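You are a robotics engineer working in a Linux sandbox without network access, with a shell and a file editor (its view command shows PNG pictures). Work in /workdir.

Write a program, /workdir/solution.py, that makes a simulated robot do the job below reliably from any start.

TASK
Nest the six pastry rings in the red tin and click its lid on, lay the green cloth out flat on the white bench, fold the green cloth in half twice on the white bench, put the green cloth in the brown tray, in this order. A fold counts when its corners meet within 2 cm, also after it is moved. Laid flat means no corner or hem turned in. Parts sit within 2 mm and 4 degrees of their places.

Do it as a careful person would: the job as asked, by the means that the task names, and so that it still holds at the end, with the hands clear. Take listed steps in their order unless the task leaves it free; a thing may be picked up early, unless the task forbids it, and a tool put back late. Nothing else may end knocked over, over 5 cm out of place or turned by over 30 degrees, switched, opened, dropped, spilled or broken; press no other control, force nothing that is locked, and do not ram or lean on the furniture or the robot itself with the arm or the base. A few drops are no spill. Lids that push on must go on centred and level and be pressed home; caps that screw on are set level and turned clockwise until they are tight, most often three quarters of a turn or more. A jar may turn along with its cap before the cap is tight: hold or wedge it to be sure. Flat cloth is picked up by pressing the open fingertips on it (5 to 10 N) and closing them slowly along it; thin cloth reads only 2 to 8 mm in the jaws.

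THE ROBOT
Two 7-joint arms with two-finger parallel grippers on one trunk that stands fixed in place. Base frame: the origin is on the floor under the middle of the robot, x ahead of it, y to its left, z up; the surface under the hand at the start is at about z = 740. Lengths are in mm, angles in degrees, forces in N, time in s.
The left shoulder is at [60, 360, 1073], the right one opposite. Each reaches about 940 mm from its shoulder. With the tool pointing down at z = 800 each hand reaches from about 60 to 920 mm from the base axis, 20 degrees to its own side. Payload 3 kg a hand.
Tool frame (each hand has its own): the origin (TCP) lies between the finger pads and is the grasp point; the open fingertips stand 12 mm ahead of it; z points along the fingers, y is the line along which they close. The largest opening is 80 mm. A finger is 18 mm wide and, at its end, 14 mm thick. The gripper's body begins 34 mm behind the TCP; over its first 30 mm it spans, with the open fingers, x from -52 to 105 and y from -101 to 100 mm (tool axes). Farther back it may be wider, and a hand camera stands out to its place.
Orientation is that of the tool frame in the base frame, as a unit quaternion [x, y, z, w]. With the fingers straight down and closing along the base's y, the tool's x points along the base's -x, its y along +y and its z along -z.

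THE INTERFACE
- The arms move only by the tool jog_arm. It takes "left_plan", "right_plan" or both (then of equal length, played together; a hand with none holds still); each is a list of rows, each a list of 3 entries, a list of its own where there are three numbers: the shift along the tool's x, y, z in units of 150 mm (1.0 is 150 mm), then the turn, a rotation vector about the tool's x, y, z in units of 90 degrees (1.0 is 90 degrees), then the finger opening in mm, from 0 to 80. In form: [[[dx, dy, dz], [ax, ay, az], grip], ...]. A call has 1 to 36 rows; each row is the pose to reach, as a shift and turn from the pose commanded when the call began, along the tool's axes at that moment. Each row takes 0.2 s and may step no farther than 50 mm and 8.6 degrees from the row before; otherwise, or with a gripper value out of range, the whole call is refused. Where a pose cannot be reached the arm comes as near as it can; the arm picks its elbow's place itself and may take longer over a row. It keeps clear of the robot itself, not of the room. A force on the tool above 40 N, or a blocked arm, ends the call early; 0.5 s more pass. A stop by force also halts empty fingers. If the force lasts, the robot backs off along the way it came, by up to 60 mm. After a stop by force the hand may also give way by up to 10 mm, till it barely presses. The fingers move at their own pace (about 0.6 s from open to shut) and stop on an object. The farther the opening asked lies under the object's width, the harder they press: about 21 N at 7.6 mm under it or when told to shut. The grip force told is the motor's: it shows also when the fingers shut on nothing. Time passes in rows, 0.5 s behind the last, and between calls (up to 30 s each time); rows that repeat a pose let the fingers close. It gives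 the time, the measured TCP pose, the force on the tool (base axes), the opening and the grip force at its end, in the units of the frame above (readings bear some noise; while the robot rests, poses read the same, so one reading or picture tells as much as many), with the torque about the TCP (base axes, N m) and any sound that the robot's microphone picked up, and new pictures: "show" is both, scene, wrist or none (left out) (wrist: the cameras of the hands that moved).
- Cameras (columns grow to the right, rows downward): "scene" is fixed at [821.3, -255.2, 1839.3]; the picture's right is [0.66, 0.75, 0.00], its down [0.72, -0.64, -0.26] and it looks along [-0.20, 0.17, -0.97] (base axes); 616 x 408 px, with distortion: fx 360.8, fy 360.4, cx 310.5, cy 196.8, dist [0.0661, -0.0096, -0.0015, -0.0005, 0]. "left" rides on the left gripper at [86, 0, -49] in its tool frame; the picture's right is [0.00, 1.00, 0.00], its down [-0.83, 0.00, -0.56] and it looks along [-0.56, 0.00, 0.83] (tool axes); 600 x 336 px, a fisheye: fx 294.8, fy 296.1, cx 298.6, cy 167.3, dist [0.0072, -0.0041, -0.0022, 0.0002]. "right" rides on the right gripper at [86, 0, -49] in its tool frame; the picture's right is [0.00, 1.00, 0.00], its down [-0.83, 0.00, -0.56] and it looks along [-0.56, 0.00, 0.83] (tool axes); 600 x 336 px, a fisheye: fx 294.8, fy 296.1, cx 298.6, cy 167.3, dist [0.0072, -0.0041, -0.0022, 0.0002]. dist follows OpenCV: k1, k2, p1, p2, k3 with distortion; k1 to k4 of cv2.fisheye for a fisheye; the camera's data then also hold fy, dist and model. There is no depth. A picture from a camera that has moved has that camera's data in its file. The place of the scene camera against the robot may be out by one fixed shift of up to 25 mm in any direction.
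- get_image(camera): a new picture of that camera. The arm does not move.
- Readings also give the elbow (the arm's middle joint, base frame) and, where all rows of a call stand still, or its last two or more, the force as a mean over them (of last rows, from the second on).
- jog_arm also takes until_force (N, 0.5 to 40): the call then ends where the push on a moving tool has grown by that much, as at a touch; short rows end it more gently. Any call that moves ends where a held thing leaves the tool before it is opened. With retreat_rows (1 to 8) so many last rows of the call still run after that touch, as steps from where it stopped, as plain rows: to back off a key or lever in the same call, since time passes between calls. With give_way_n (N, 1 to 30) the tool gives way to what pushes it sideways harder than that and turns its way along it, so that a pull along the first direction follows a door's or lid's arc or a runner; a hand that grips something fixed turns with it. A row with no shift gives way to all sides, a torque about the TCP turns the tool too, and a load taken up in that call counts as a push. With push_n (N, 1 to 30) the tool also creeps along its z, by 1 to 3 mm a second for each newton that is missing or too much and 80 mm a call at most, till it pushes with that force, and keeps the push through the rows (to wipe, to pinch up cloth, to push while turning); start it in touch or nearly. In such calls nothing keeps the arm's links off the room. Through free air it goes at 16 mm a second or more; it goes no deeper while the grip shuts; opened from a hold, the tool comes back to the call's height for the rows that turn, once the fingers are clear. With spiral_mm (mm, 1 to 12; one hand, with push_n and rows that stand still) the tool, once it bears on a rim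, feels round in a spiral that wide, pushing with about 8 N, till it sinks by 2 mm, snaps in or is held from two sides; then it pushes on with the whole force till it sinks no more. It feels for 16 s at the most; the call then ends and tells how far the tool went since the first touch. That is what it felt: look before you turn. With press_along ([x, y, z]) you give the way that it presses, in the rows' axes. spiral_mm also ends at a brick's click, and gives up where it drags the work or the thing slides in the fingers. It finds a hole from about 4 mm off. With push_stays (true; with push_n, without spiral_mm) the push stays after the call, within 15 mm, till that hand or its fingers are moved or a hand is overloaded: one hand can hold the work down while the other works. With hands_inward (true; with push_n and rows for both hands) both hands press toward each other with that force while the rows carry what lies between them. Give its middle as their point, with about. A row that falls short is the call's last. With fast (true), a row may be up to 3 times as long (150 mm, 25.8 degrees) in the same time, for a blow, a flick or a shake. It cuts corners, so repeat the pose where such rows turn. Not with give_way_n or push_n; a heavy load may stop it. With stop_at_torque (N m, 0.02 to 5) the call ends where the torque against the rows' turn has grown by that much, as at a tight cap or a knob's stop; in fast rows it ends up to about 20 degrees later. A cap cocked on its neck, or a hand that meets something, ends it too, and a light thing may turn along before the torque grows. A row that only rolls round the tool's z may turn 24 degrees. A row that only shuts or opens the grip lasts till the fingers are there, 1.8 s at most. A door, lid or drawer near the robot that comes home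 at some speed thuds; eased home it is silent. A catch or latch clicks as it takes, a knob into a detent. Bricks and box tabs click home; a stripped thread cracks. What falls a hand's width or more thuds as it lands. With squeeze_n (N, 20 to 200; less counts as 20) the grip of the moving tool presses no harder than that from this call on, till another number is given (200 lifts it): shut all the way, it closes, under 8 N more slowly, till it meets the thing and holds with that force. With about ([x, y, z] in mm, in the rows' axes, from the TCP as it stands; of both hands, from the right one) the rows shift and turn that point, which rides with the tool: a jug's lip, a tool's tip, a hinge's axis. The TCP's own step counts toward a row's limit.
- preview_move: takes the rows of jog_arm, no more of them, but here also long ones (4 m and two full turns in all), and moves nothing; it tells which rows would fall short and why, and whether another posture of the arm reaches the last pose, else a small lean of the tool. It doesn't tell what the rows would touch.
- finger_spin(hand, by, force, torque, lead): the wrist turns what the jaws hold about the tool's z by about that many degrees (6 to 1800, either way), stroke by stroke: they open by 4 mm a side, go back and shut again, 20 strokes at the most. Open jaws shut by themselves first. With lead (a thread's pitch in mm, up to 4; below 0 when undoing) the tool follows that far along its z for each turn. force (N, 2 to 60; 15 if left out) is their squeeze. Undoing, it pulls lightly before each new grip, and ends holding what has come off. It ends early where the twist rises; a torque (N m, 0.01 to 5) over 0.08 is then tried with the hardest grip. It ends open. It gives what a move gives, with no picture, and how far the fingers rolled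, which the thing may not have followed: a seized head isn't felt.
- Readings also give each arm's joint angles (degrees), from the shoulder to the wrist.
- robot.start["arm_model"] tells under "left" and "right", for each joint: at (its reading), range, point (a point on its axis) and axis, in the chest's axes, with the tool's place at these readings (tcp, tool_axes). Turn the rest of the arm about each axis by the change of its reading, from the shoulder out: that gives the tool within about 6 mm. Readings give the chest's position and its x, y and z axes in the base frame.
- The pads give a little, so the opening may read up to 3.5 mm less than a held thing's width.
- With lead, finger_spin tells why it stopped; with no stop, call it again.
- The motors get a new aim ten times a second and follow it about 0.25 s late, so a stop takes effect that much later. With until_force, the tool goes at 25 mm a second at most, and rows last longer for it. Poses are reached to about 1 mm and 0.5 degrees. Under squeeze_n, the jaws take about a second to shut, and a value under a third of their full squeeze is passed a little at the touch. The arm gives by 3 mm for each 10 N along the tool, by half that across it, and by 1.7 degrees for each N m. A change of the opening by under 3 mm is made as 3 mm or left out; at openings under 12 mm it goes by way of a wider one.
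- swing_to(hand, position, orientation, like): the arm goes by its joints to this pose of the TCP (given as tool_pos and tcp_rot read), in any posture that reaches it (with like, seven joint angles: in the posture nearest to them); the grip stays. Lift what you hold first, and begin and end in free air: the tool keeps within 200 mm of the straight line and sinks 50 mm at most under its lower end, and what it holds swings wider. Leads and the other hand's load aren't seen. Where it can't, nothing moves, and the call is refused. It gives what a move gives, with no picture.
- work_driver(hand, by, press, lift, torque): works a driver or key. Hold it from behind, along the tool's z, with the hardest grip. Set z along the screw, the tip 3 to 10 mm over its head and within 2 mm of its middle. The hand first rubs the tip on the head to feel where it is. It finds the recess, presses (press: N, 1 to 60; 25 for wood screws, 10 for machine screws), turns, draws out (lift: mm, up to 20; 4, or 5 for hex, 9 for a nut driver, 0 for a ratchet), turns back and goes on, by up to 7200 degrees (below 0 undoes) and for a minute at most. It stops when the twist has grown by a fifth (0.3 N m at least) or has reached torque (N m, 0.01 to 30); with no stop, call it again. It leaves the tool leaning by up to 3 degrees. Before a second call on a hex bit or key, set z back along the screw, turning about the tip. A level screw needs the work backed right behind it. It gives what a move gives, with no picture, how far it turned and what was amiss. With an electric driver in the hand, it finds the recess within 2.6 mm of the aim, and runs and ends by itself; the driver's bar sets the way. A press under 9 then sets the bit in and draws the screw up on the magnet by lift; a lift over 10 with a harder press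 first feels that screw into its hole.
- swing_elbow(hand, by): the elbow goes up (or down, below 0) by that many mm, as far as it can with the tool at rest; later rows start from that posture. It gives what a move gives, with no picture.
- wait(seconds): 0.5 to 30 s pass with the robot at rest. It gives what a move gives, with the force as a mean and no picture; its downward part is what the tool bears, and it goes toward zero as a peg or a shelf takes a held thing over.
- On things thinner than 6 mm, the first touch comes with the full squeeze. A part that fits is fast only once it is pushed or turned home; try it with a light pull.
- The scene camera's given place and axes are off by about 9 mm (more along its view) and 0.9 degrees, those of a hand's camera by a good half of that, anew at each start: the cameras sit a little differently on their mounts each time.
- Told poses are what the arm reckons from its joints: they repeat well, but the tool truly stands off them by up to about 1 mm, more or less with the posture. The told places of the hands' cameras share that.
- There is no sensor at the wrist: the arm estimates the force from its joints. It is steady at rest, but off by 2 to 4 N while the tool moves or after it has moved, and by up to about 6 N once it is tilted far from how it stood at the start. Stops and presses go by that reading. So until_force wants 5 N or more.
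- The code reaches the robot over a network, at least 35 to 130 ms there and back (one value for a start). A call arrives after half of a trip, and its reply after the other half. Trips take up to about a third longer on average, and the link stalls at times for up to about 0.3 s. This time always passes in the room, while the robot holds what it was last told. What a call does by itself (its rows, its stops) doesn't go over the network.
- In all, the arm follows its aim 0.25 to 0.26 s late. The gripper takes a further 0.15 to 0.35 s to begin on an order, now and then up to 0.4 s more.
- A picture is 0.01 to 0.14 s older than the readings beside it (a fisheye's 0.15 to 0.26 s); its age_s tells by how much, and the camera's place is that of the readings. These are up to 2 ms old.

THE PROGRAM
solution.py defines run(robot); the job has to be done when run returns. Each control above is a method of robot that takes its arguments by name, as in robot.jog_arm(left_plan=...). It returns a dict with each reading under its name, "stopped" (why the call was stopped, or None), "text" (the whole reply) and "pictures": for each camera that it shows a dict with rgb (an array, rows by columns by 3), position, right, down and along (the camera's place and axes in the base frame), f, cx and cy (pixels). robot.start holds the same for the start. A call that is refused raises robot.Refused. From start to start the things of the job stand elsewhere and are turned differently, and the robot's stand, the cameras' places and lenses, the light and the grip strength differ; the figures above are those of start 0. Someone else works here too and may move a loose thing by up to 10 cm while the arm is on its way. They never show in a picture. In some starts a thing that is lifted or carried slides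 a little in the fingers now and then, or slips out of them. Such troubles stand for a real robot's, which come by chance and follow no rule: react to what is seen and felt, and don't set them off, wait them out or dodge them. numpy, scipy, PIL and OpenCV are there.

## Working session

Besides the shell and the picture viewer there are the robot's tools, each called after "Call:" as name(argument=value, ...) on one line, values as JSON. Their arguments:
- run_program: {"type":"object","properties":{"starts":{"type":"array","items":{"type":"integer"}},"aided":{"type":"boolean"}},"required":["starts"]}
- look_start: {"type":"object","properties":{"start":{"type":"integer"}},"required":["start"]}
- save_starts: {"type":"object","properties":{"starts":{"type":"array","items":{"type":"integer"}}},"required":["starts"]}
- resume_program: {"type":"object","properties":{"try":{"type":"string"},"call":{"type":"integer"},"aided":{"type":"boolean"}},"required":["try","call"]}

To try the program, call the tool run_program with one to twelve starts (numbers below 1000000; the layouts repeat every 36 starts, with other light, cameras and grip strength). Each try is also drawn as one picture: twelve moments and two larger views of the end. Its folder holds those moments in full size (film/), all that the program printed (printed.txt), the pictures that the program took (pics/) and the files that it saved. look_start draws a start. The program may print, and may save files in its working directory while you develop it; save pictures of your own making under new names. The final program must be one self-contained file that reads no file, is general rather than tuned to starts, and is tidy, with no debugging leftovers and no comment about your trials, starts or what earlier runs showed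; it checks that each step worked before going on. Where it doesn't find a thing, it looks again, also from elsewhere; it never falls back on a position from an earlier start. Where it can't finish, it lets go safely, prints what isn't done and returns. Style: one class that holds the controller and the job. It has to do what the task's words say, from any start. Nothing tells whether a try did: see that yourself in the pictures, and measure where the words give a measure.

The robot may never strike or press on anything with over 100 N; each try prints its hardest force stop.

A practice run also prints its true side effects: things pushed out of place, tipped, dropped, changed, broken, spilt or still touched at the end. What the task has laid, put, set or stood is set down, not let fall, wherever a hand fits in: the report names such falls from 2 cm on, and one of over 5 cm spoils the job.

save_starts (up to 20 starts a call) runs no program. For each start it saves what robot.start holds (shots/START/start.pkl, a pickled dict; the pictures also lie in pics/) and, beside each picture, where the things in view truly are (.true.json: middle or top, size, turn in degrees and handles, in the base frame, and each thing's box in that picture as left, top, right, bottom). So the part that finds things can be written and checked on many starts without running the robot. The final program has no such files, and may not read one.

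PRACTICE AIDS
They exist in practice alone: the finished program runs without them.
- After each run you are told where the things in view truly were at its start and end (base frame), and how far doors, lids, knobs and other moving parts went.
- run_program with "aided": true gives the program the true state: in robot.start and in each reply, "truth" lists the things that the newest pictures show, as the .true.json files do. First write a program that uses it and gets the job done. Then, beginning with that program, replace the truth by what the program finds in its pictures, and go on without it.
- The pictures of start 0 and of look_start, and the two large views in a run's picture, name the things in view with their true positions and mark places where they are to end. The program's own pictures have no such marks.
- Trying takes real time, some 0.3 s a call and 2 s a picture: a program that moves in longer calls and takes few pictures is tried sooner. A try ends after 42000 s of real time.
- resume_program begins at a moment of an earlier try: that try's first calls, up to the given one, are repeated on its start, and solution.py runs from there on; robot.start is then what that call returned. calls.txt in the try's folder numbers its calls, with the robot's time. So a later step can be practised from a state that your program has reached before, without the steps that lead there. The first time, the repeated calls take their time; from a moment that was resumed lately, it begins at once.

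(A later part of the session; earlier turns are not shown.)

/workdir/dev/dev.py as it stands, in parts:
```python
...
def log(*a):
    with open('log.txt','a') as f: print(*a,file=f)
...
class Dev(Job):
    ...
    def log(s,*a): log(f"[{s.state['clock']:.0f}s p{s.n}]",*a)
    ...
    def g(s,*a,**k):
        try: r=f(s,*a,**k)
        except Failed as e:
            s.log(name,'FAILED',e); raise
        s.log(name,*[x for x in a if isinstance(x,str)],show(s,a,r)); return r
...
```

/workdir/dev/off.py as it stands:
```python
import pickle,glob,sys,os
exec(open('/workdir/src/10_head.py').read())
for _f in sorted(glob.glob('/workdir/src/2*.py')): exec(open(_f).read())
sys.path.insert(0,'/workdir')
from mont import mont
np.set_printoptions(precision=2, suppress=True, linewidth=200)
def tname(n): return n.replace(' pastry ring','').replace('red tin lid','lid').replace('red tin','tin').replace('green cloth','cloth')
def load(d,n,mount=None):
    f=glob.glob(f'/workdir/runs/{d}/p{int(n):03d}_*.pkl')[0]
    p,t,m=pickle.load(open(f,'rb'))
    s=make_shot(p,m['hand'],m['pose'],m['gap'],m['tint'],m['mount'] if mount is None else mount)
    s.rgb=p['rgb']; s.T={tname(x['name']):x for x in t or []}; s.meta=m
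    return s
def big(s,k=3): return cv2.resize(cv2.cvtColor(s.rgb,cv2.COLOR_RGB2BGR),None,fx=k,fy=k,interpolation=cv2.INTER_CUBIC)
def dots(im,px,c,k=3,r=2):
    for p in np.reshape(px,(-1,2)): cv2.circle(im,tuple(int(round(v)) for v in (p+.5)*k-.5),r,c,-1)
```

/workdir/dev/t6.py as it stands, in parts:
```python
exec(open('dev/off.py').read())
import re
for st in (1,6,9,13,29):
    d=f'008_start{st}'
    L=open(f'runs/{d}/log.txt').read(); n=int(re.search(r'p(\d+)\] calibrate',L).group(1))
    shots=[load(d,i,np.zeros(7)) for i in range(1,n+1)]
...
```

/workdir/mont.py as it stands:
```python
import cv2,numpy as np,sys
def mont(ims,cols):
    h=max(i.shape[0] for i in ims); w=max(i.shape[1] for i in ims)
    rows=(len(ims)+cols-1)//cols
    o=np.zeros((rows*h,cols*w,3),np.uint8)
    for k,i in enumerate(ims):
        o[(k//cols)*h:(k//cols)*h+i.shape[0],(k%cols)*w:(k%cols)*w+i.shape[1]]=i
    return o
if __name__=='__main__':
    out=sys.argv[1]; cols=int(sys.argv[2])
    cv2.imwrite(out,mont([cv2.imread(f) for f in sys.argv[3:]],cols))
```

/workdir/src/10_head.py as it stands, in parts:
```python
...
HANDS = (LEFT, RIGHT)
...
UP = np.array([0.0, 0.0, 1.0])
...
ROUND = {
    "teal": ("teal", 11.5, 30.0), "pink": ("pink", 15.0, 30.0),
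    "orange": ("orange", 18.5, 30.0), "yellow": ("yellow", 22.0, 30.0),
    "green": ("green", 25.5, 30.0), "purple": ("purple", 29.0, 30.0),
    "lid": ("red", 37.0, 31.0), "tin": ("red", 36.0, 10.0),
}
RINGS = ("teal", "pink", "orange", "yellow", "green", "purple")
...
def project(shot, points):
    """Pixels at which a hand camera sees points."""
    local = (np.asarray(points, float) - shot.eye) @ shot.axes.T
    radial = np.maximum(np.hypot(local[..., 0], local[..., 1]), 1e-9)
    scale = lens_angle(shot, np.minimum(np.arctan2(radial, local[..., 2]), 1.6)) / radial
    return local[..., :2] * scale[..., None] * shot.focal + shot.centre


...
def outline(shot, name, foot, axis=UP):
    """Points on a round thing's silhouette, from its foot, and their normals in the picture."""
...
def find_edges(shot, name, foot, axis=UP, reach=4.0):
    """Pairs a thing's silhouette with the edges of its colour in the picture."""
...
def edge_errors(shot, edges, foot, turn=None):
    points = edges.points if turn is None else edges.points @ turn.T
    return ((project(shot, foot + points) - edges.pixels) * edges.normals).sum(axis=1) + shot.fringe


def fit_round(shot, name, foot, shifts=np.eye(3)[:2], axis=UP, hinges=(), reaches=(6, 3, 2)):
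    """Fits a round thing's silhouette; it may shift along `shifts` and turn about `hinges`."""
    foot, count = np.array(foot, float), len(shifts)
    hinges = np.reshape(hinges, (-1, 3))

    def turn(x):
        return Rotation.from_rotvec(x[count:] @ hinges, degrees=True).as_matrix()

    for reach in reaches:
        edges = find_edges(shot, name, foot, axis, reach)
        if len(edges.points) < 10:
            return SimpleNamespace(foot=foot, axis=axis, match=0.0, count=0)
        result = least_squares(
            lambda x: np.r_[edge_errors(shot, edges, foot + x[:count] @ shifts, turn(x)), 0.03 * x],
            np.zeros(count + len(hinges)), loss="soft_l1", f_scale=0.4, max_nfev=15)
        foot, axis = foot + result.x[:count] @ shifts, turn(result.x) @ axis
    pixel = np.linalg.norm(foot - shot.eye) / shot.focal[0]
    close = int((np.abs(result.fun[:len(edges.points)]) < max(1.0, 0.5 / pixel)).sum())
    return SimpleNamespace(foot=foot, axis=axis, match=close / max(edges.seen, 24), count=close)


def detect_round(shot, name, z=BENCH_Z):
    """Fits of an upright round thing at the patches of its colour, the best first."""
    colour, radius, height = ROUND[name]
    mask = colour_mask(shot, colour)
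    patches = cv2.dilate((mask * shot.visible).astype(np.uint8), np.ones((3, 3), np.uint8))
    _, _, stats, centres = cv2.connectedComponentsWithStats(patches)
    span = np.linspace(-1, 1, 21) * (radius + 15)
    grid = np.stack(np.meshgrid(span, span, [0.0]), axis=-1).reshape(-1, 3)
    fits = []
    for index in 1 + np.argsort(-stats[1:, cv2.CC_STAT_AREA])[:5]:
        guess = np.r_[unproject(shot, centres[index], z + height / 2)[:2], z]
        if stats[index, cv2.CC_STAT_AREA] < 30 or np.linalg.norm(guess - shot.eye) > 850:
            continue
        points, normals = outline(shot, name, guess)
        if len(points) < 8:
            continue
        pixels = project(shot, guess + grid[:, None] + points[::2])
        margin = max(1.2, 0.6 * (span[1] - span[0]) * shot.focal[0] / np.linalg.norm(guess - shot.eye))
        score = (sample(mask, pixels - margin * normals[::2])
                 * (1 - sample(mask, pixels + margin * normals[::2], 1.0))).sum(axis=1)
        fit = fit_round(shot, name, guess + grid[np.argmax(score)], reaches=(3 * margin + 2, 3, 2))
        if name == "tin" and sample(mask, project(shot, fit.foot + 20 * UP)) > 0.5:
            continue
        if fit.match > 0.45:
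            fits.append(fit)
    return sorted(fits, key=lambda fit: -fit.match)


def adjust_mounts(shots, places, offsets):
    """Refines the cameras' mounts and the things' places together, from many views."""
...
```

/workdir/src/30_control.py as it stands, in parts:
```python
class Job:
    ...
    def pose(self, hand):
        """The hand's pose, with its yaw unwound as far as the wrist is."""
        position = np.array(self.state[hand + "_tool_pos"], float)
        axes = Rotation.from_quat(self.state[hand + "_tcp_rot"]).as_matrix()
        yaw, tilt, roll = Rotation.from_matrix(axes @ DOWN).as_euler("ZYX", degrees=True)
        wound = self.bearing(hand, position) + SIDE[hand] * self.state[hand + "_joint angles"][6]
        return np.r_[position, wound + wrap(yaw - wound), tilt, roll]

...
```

```bash
cd /workdir && cat > dev/t7.py <<'EOF'
exec(open('dev/off.py').read())
import re
st=sys.argv[1]
d=f'008_start{st}'
L=open(f'runs/{d}/log.txt').read(); n=int(re.search(r'p(\d+)\] calibrate',L).group(1))
shots=[load(d,i,np.zeros(7)) for i in range(1,n+1)]
T={}
for s in shots:
    for k,v in s.T.items(): T.setdefault(k,v)
places={k:np.r_[T[k]['centre'][:2],740.] for k in RINGS}
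m,p,r=adjust_mounts(shots,places,{h:np.zeros(7) for h in HANDS})
print(m,r)
for i,s in enumerate(shots):
    row=[]
    for k in RINGS:
        f=fit_round(s,k,p[k])
        if f.match>.5:
            e=find_edges(s,k,f.foot,reach=2); er=edge_errors(s,e,f.foot)
            row.append(f"{k[:2]} d{np.linalg.norm(s.eye-p[k]):.0f} ({f.foot[0]-p[k][0]:.1f},{f.foot[1]-p[k][1]:.1f}) m{np.median(er):.2f} s{np.std(er):.2f}")
    print(i+1,s.hand[0],s.pose[2:5].round(),' | '.join(row))
EOF
python3 dev/t7.py 6; python3 dev/t7.py 1
```

```text
{'left': array([ 0.59, -0.73,  7.79, -0.15, -0.41,  0.27,  0.02]), 'right': array([-4.55, -0.76,  1.44, -0.18, -0.29, -0.41,  0.03])} 0.46406832114005686
1 l [1035.   -0.   30.] te d404 (0.3,-0.7) m-0.03 s0.61 | pi d376 (-0.2,-0.5) m-0.49 s0.26 | ye d416 (0.5,-0.3) m-0.21 s0.37
2 l [1044.    0.   20.] te d393 (-0.2,-0.2) m0.04 s1.11 | or d404 (-0.2,0.3) m-0.03 s0.48 | ye d374 (0.7,0.3) m-0.53 s0.28 | pu d459 (0.0,0.6) m0.04 s0.73
3 l [985. -85.  30.] ye d369 (0.1,0.4) m-0.13 s0.45
4 l [984. -85.  30.] te d383 (-0.4,-0.0) m-0.12 s0.74 | pi d343 (-0.7,-0.1) m-0.06 s0.38 | or d387 (-0.0,0.1) m0.20 s0.53 | ye d353 (-0.3,0.1) m-0.13 s0.37 | gr d372 (-0.4,-0.5) m-0.10 s1.13 | pu d357 (0.2,0.5) m-0.12 s0.81
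5 l [952.  -0.   0.] or d396 (0.2,1.1) m0.09 s0.46
6 l [952.   0.  -0.] or d278 (0.1,-0.1) m0.10 s0.51
7 l [915.   0.  30.] 
8 l [924.  73.  30.] te d291 (-0.1,-0.1) m0.12 s1.21 | pi d279 (-0.6,-0.6) m0.34 s0.47 | ye d271 (-0.2,-0.1) m0.02 s0.39 | gr d296 (-0.6,-1.3) m0.22 s1.01
9 l [794.  61.  30.] te d132 (0.1,-0.1) m0.48 s0.20 | pi d198 (0.3,-0.4) m1.04 s0.64 | ye d161 (-0.3,-0.3) m0.05 s0.37
10 l [794. -24.  30.] te d133 (-0.3,-0.5) m0.77 s0.86 | ye d166 (-0.7,-0.9) m0.67 s0.38
11 l [ 795. -108.   30.] te d134 (-0.1,-0.4) m0.36 s0.95 | pi d207 (1.0,-1.2) m-0.03 s0.46
12 l [ 795. -193.   30.] te d133 (-0.0,-0.3) m0.39 s0.21 | ye d169 (-0.5,-0.6) m0.67 s0.49 | gr d172 (-0.2,-1.1) m0.12 s0.85
13 l [ 925. -182.   30.] te d284 (-0.1,-0.0) m0.06 s1.01 | pi d271 (-0.7,-0.0) m0.16 s0.67 | ye d274 (-0.1,0.4) m0.04 s0.38 | gr d283 (-0.9,-0.8) m0.13 s1.04 | pu d363 (-0.3,-0.6) m0.18 s0.49
14 r [1020.   53.    0.] te d364 (0.4,1.1) m-0.16 s0.66 | pi d377 (0.2,0.7) m-0.06 s0.32 | or d541 (-1.9,-1.1) m-0.03 s0.29 | ye d409 (-0.1,0.4) m-0.39 s0.22 | gr d347 (0.3,0.5) m-0.28 s0.55 | pu d557 (0.1,-0.7) m-0.12 s0.49
15 r [847.  56.  10.] te d214 (-0.3,1.0) m0.12 s0.76 | pi d211 (0.2,0.2) m0.27 s0.40 | gr d178 (0.2,0.3) m0.42 s0.79
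16 r [880.  95.  19.] te d241 (0.9,0.3) m0.16 s1.11 | pi d243 (0.7,-0.1) m0.05 s0.32 | or d425 (0.6,-0.9) m-0.00 s0.39 | ye d282 (0.4,-0.1) m-0.04 s0.23 | gr d218 (0.3,-0.1) m0.03 s0.94
17 r [855. -25.  30.] te d224 (-0.6,1.2) m0.31 s0.59 | pi d218 (-0.0,0.9) m0.47 s0.57 | gr d200 (-0.4,0.3) m-0.06 s0.28
{'left': array([ 0.19, -5.53,  8.31, -0.16,  0.05,  0.02, -0.26]), 'right': array([-2.28, -1.25, 13.42, -0.28, -0.5 ,  0.01, -0.21])} 0.4120123355973645
1 l [1035.   -0.   30.] te d417 (0.5,0.5) m0.01 s0.98 | pi d438 (0.6,0.4) m-0.14 s0.61 | or d416 (-0.1,0.0) m-0.09 s0.45 | ye d419 (-2.8,0.3) m-0.44 s0.35 | gr d382 (-0.1,0.9) m-0.01 s0.56
2 l [1045.    0.   20.] pi d375 (0.3,-0.1) m-0.72 s0.35 | pu d407 (0.1,0.4) m0.07 s0.72
3 l [924.  72.  30.] te d271 (0.6,-0.3) m-0.07 s0.73 | pi d292 (0.3,-0.2) m0.03 s0.59 | gr d301 (-0.3,-0.2) m0.21 s0.89
4 l [794.  72.  30.] te d132 (-0.1,0.2) m0.03 s0.21 | pi d147 (-0.2,-0.0) m0.29 s0.47
5 l [795. -13.  30.] te d133 (-0.0,-0.1) m0.24 s0.57 | pi d145 (0.1,-0.3) m0.14 s0.41 | pu d216 (-0.3,-0.8) m0.03 s0.31
6 l [795. -97.  30.] te d132 (-0.0,0.1) m0.03 s0.14 | pi d144 (0.0,0.1) m0.27 s0.49
7 l [ 795. -182.   30.] te d132 (0.0,-0.1) m-0.07 s0.18 | pi d147 (-0.1,0.1) m0.36 s0.40
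8 l [ 934. -183.   20.] te d264 (0.1,0.5) m0.02 s0.49 | pi d279 (-0.3,0.1) m-0.04 s0.44 | gr d319 (-0.9,0.1) m0.14 s0.84
9 r [1006.   54.   10.] te d418 (0.5,0.2) m0.14 s0.83 | pi d420 (0.7,0.4) m0.01 s0.52 | ye d321 (0.3,-0.3) m-0.24 s0.71 | gr d397 (1.0,-1.2) m-0.34 s0.77 | pu d553 (-1.0,-0.6) m-0.09 s0.70
10 r [825.  57.  30.] ye d159 (0.2,0.1) m0.06 s0.15
11 r [825. 147.  30.] ye d158 (-0.1,-0.2) m0.24 s0.15 | gr d304 (0.2,-1.2) m0.04 s0.69
12 r [853. -23.  30.] te d367 (1.1,2.3) m0.01 s0.31 | ye d187 (-0.1,0.2) m-0.18 s0.17 | gr d329 (0.1,2.2) m-0.08 s0.68
```

```bash
cd /workdir && cat dump.py; ls shots/0; cat build.sh; tail -12 runs/008_start9/log.txt | cut -c1-200; cat runs/008_start14/log.txt | cut -c1-200; ls runs/008_start6 runs/008_start6/film | head -50 | tr '\n' ' '
```

```text
import json,pickle,sys
for s in range(40):
    t=json.load(open(f'shots/{s}/pics/000_scene.true.json'))
    d=pickle.load(open(f'shots/{s}/start.pkl','rb'))
    print('==',s, 'cam',d['pictures']['scene']['position'], 'L',d['left_tool_pos'],'R',d['right_tool_pos'], 'chest', d['chest position'])
    o=''
    for th in t['things']:
        n=th['name'].replace(' pastry ring','')
        c=th.get('centre',th.get('top'))
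        o+=f"{n}:{[int(v) for v in c]}"+(f"s{[int(v) for v in th['size']]}" if 'size' in th else '')+(f"y{int(th['yaw'])}" if ('tray' in n or 'bench' in n) else '')+' '
    print(o)
pics
start.pkl
#!/bin/bash
cd /workdir
if [ -n "$1" ]; then cat src/[1-8]*.py dev/dev.py "$@" > solution.py; else cat src/*.py > solution.py; fi
python3 -m py_compile solution.py && date
[293s p39] survey 3 views
[297s p40] locate tin off None err [2.3 2.6]
[309s p43] survey 3 views
[313s p44] locate tin off None err [1.1 1.6]
[326s p47] survey 3 views
[330s p48] locate tin off None err [1.9 2.2]
[342s p51] survey 3 views
[346s p52] locate tin off None err [2.5 2.8]
[358s p55] survey 3 views
[358s p55] close_tin FAILED the lid one could not be brought over the tin
[358s p55] FAILED the lid one could not be brought over the tin
[358s p55] END real 585
[31s p9] survey FAILED not found on the bench: lid
[31s p9] FAILED not found on the bench: lid
[31s p9] END real 42
runs/008_start6: calls.txt film film.png log.txt p001_left.pkl p002_left.pkl p003_left.pkl p004_left.pkl p005_left.pkl p006_left.pkl p007_left.pkl p008_left.pkl p009_left.pkl p010_left.pkl p011_left.pkl p012_left.pkl p013_left.pkl p014_right.pkl p015_right.pkl p016_right.pkl p017_right.pkl p018_left.pkl p019_left.pkl p020_left.pkl p021_left.pkl p022_left.pkl p023_left.pkl p024_left.pkl p025_left.pkl p026_left.pkl p027_left.pkl p028_left.pkl p029_left.pkl p030_left.pkl p031_left.pkl p032_left.pkl pics printed.txt solution.py  runs/008_start6/film: 00_0s.png 01_13s.png 02_27s.png 03_33s.png 04_49s.png 05_64s.png 06_79s.png 07_90s.png 
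```

```bash
cd /workdir && cat > dev/t8.py <<'EOF'
exec(open('dev/off.py').read())
ims=[]
for d,n,name in (('008_start9',40,'tin'),('008_start14',2,'lid'),('008_start14',5,'lid'),('008_start29',35,'lid')):
    s=load(d,n); im=big(s,2)
    if name in s.T:
        foot=np.r_[s.T[name]['centre'][:2],740]
        f=fit_round(s,name,foot); print(f.foot-foot,f.match,f.count,[ (g.foot,round(g.match,2)) for g in detect_round(s,name)])
        pts,nr=outline(s,name,f.foot); dots(im,project(s,f.foot+pts),(0,255,255),2,1)
        e=find_edges(s,name,f.foot,reach=6); dots(im,e.pixels,(255,0,0),2,1)
    ims.append(cv2.resize(im,None,fx=.7,fy=.7,interpolation=cv2.INTER_AREA))
cv2.imwrite('view/a.png',mont(ims,2))
EOF
python3 dev/t8.py
```

```text
[0.1 0.7 0. ] 0.0 0 []
[-6.6  -6.78  0.  ] 0.5142857142857142 36 [(array([892.39, 191.23, 740.  ]), 0.51)]
[-5.48 -7.54  0.  ] 0.41025641025641024 32 []
[ 0.27 -1.21  0.  ] 0.5357142857142857 45 [(array([698.27, 419.79, 740.  ]), 0.54)]
```

View /workdir/view/a.png

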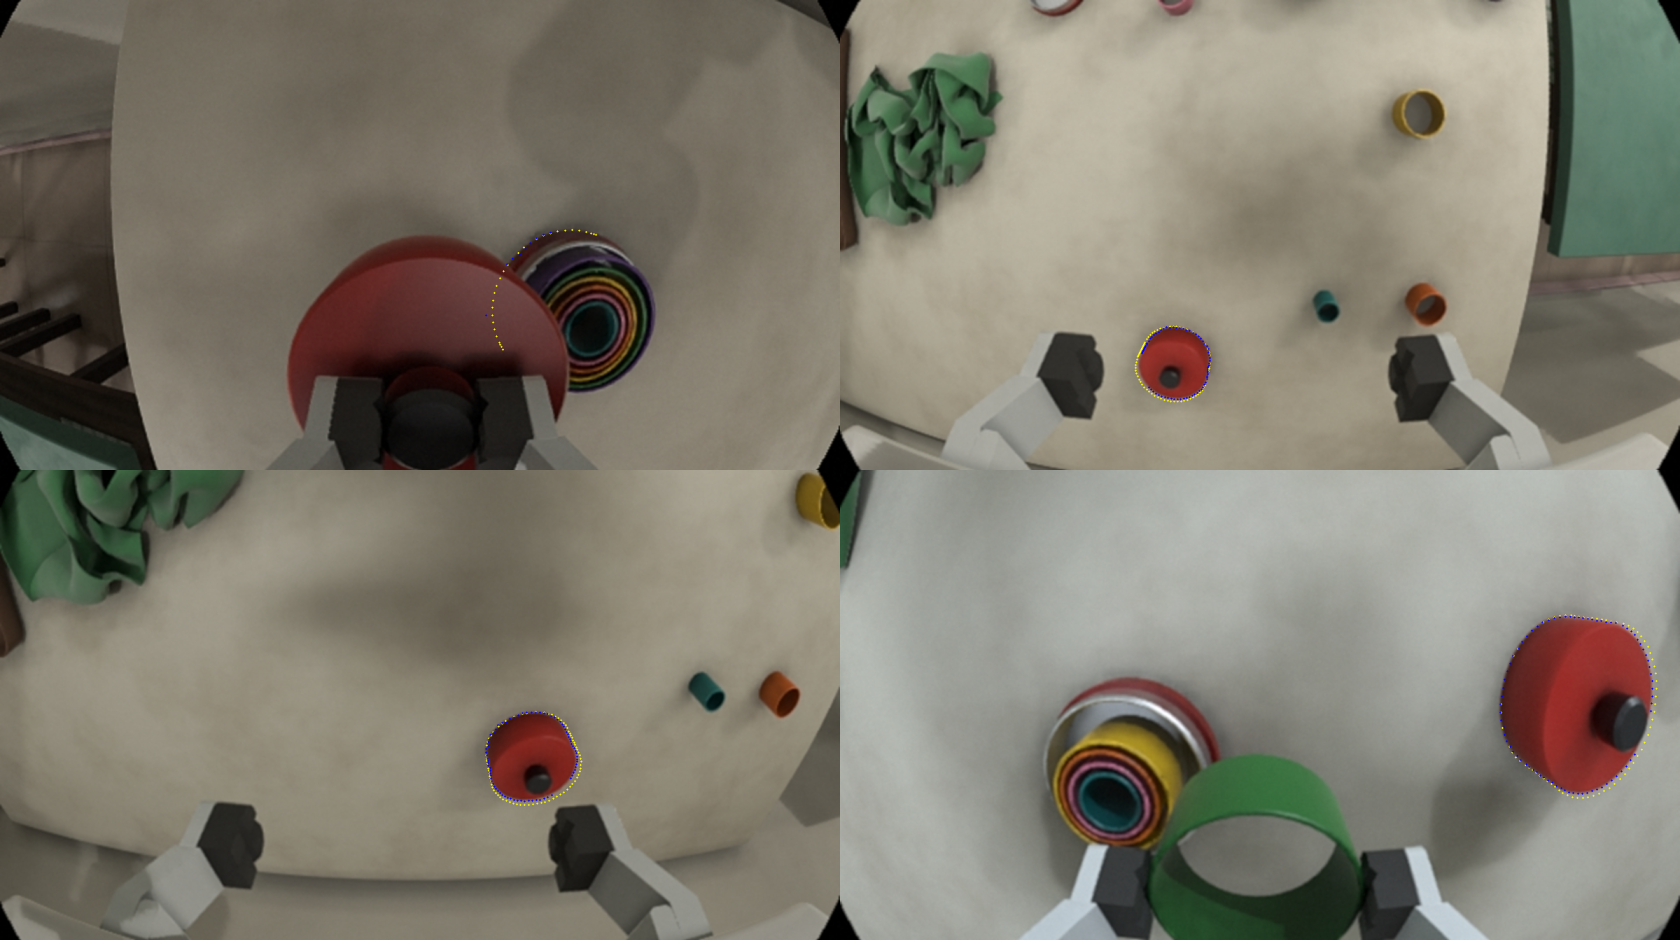

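```bash
cd /workdir && python3 - <<'EOF'
import re
p='src/10_head.py'; s=open(p).read()
s=s.replace('''    "teal": ("teal", 11.5, 30.0), "pink": ("pink", 15.0, 30.0),
    "orange": ("orange", 18.5, 30.0), "yellow": ("yellow", 22.0, 30.0),
    "green": ("green", 25.5, 30.0), "purple": ("purple", 29.0, 30.0),
    "lid": ("red", 37.0, 31.0), "tin": ("red", 36.0, 10.0),''','''    "teal": ("teal", 11.4, 30.0), "pink": ("pink", 14.8, 30.0),
    "orange": ("orange", 18.3, 30.0), "yellow": ("yellow", 21.8, 30.0),
    "green": ("green", 25.3, 30.0), "purple": ("purple", 28.8, 30.0),
    "lid": ("red", 36.4, 28.4), "tin": ("red", 36.1, 10.3),''')
old=s[s.index('def fit_round('):s.index('def detect_round(')]
new='''def fit_round(shot, name, foot, shifts=np.eye(3)[:2], axis=UP, hinges=(), reaches=(6, 3, 2)):
    """Fits a round thing's silhouette; it may shift along `shifts` and turn about `hinges`."""
    foot, count = np.array(foot, float), len(shifts)
    hinges = np.reshape(hinges, (-1, 3))
    # The last unknown swells the silhouette: light and shade move a colour's edge a little.
    stiffness = np.r_[np.full(count + len(hinges), 0.03), 4.0 if count == 3 or name == "tin" else 0.8]

    def turn(x):
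        return Rotation.from_rotvec(x[count:-1] @ hinges, degrees=True).as_matrix()

    def errors(x):
        return np.r_[edge_errors(shot, edges, foot + x[:count] @ shifts, turn(x)) + x[-1], stiffness * x]

    for reach in reaches:
        edges = find_edges(shot, name, foot, axis, reach)
        if len(edges.points) < 10:
            return SimpleNamespace(foot=foot, axis=axis, match=0.0, count=0)
        result = least_squares(errors, np.zeros(len(stiffness)), loss="soft_l1", f_scale=0.4, max_nfev=15)
        foot, axis = foot + result.x[:count] @ shifts, turn(result.x) @ axis
    pixel = np.linalg.norm(foot - shot.eye) / shot.focal[0]
    close = int((np.abs(result.fun[:len(edges.points)]) < max(1.1, 0.55 / pixel)).sum())
    match = close / max(edges.seen, 24) if abs(result.x[-1]) < 1.3 + 0.7 / pixel else 0.0
    return SimpleNamespace(foot=foot, axis=axis, match=match, count=close)


'''
s=s.replace(old,new)
open(p,'w').write(s)
EOF
cat > dev/t9.py <<'EOF'
exec(open('dev/off.py').read())
import re,collections
st=sys.argv[1]
d=f'008_start{st}'
L=open(f'runs/{d}/log.txt').read(); n=int(re.search(r'p(\d+)\] calibrate',L).group(1))
shots=[load(d,i,np.zeros(7)) for i in range(1,n+1)]
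T={}
for s in shots:
    for k,v in s.T.items(): T.setdefault(k,v)
places={k:np.r_[T[k]['centre'][:2],740.] for k in ROUND}
m,p,r=adjust_mounts(shots,places,{h:np.zeros(7) for h in HANDS})
out=[f"{st} {m['left']} {r:.2f}"]
for mm in re.finditer(r'p(\d+)\] locate (\w+)',L):
    s=load(d,mm.group(1),m['left']); name=mm.group(2)
    if name not in s.T: continue
    foot=np.r_[s.T[name]['centre'][:2],740.]; f=fit_round(s,name,foot)
    o=f"p{mm.group(1)} {name[:3]} {f.foot[0]-foot[0]:.1f},{f.foot[1]-foot[1]:.1f} m{f.match:.2f}"
    nn=re.search(rf'p{mm.group(1)}\] locate tin.*\n   nested fit (\w+)',L)
    if nn:
        g=fit_round(s,nn.group(1),f.foot+[0,0,4]); tr=np.array(s.T[nn.group(1)]['centre'][:2])-foot[:2]
        o+=f" N {nn.group(1)[:3]} {g.foot[0]-f.foot[0]:.1f},{g.foot[1]-f.foot[1]:.1f} m{g.match:.2f} T{tr}"
    out.append(o)
print(' | '.join(out))
EOF
for s in 1 6 9 29; do python3 dev/t9.py $s & done; wait
```

```text
9 [-2.15  0.72  9.29 -0.2   0.31 -0.05  0.08] 0.35 | p13 tea 0.4,1.1 m0.96 | p14 tin -0.1,1.1 m0.96 | p15 tin -0.3,1.1 m0.92 | p16 tin -0.1,1.2 m0.69 N tea 0.4,1.0 m0.75 T[0. 1.] | p17 pin 0.0,1.2 m1.00 | p18 tin 0.1,1.4 m0.85 | p19 tin 0.1,0.9 m0.93 N pin -2.6,4.2 m0.00 T[0. 1.] | p20 ora -0.1,1.2 m0.85 | p21 tin -0.0,1.3 m0.85 | p22 tin 0.2,1.7 m0.96 N ora 0.7,7.5 m0.00 T[0. 1.] | p23 yel 0.5,0.8 m1.00 | p24 tin 0.2,2.3 m0.71 | p25 tin 0.4,1.6 m0.96 N yel 0.2,0.3 m0.75 T[0. 1.] | p26 gre 0.1,1.0 m0.92 | p27 tin 0.1,0.6 m0.66 | p28 tin 0.4,1.4 m0.97 N gre 1.5,-2.3 m0.67 T[ 1. -1.] | p29 tin 0.0,1.2 m0.93 N gre 1.5,2.1 m0.48 T[1. 2.] | p30 tin 0.3,1.4 m0.96 N gre 0.0,1.5 m0.92 T[0. 2.] | p31 tin 0.3,1.7 m0.89 N gre -0.0,0.2 m0.46 T[0. 1.] | p32 pur 0.4,0.9 m0.97 | p33 tin 0.1,1.2 m0.69 | p34 tin 0.2,1.0 m0.90 N pur 1.2,0.7 m0.85 T[1. 0.] | p35 lid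 1.0,1.1 m1.00 | p36 tin 0.0,0.0 m0.00 | p40 tin -0.1,0.7 m0.00 | p44 tin 0.0,0.0 m0.00 | p48 tin 0.0,0.0 m0.00 | p52 tin 0.0,0.0 m0.00
6 [ 0.82 -0.57  7.07 -0.19 -0.35  0.2   0.08] 0.52 | p18 tea 0.2,-0.7 m0.98 | p19 tin 1.3,-0.5 m0.83 | p20 tin 1.3,-0.7 m0.86 | p21 tin 1.1,-0.6 m0.93 N tea -1.5,0.7 m0.86 T[0. 1.] | p22 tin 1.3,-0.4 m0.93 N tea 0.0,-0.3 m0.86 T[2. 0.] | p23 pin -0.0,-0.2 m1.00 | p26 pin -0.1,-0.3 m0.96 | p29 pin -0.0,-0.3 m0.98 | p32 pin -0.1,-0.2 m0.98
1 [ 0.22 -5.54  8.61 -0.17  0.06  0.06 -0.12] 0.40 | p13 tea -1.1,0.7 m0.91 | p14 tin -0.5,0.2 m0.83 | p15 tin -0.4,0.5 m0.86 N tea -1.2,0.3 m0.93 T[-1.  0.] | p16 pin -0.9,0.6 m0.93 | p17 tin -0.3,0.2 m0.79 | p18 tin -0.7,0.3 m0.86 N pin -1.5,-0.2 m0.95 T[-1.  0.] | p19 ora -1.5,0.2 m1.00 | p20 tin -0.6,0.1 m0.83 | p21 tin -0.5,0.3 m0.86 N ora -2.1,-0.2 m0.93 T[-1.  0.] | p22 tin -0.7,0.1 m0.86 N ora -0.8,1.3 m0.91 T[0. 1.] | p23 tin -0.7,0.2 m0.86 N ora -1.4,0.7 m0.98 T[0. 1.] | p24 yel -0.8,0.9 m1.00 | p25 tin -0.4,-0.0 m0.76 | p26 tin -0.4,0.1 m0.86 N yel -1.2,0.0 m0.84 T[0. 0.] | p27 gre -1.5,-0.2 m0.99 | p28 tin -0.4,-0.0 m0.86 | p29 tin -0.3,0.3 m0.79 N gre -2.1,-0.8 m0.45 T[-1. -1.] | p30 tin -0.5,0.4 m0.83 N gre -0.0,0.4 m0.83 T[2. 1.] | p31 pur -1.4,0.9 m0.93 | p32 tin -0.2,0.5 m0.86 | p33 tin -0.3,0.2 m0.86 N pur -1.0,0.9 m0.55 T[0. 1.] | p34 lid -1.1,0.3 m0.98 | p37 lid -1.0,0.1 m0.99 | p40 lid -1.0,0.0 m1.00 | p43 lid -0.8,-0.0 m0.99 | p46 lid -1.0,0.2 m0.99
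29 [ 0.58 -2.18  5.45 -0.08  0.14  0.2  -0.07] 0.39 | p14 tea -0.3,-0.5 m0.94 | p15 tin -0.5,-0.7 m1.00 | p16 tin -0.3,-0.8 m0.97 | p17 tin -0.3,-0.9 m1.00 N tea -1.7,1.2 m0.95 T[-1.  1.] | p18 tin -0.4,-0.8 m1.00 N tea -0.4,-0.4 m0.95 T[1. 0.] | p19 pin -0.6,-0.8 m0.90 | p20 tin -0.4,-0.7 m1.00 | p21 tin -0.6,-0.7 m1.00 | p22 tin -0.6,-0.7 m0.97 N pin -1.7,-0.5 m0.93 T[-1.  0.] | p23 tin -0.2,-0.5 m1.00 N pin 0.5,-2.2 m0.79 T[ 1. -2.] | p24 tin -0.4,-0.8 m0.93 N pin -0.4,-1.1 m0.84 T[ 0. -1.] | p25 ora -0.1,-1.0 m1.00 | p26 tin -0.5,-0.8 m1.00 | p27 tin -0.4,-0.9 m1.00 N ora -2.0,0.1 m0.89 T[-1.  0.] | p28 tin -0.4,-0.8 m1.00 N ora -0.4,-1.2 m1.00 T[ 0. -1.] | p29 tin -0.2,-0.9 m1.00 N ora -1.3,-0.8 m1.00 T[ 0. -1.] | p30 tin -0.0,-0.7 m1.00 N ora -1.1,-0.6 m0.91 T[ 0. -1.] | p31 yel -0.6,-0.0 m1.00 | p32 tin -0.0,0.0 m1.00 | p33 tin -0.1,-0.8 m1.00 N yel -1.2,0.6 m0.87 T[0. 1.] | p34 gre 0.1,-0.1 m0.98 | p35 tin -0.5,-0.6 m0.79 | p36 tin -0.8,-0.8 m1.00 N gre -2.7,0.4 m0.97 T[-2.  0.] | p37 tin -0.1,-0.6 m0.90 N gre -0.2,-1.7 m0.73 T[ 0. -1.] | p38 tin -0.1,-1.0 m0.90 N gre -1.0,-1.1 m0.87 T[ 0. -1.] | p39 tin -0.2,-0.8 m0.86 N gre -1.4,-1.3 m0.84 T[-1. -1.] | p40 pur -0.9,-1.0 m0.98 | p41 tin -0.1,-0.6 m1.00 | p42 tin 0.1,-1.0 m1.00 N pur -3.0,0.4 m0.68 T[-1.  0.] | p43 tin 0.1,-0.8 m1.00 N pur -0.3,-1.0 m0.89 T[ 1. -1.] | p44 lid 0.0,-1.2 m0.99 | p47 lid -0.0,-1.3 m1.00 | p50 lid 0.0,-1.2 m1.00 | p53 lid 0.1,-1.4 m0.98 | p56 lid 0.2,-1.2 m1.00
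```

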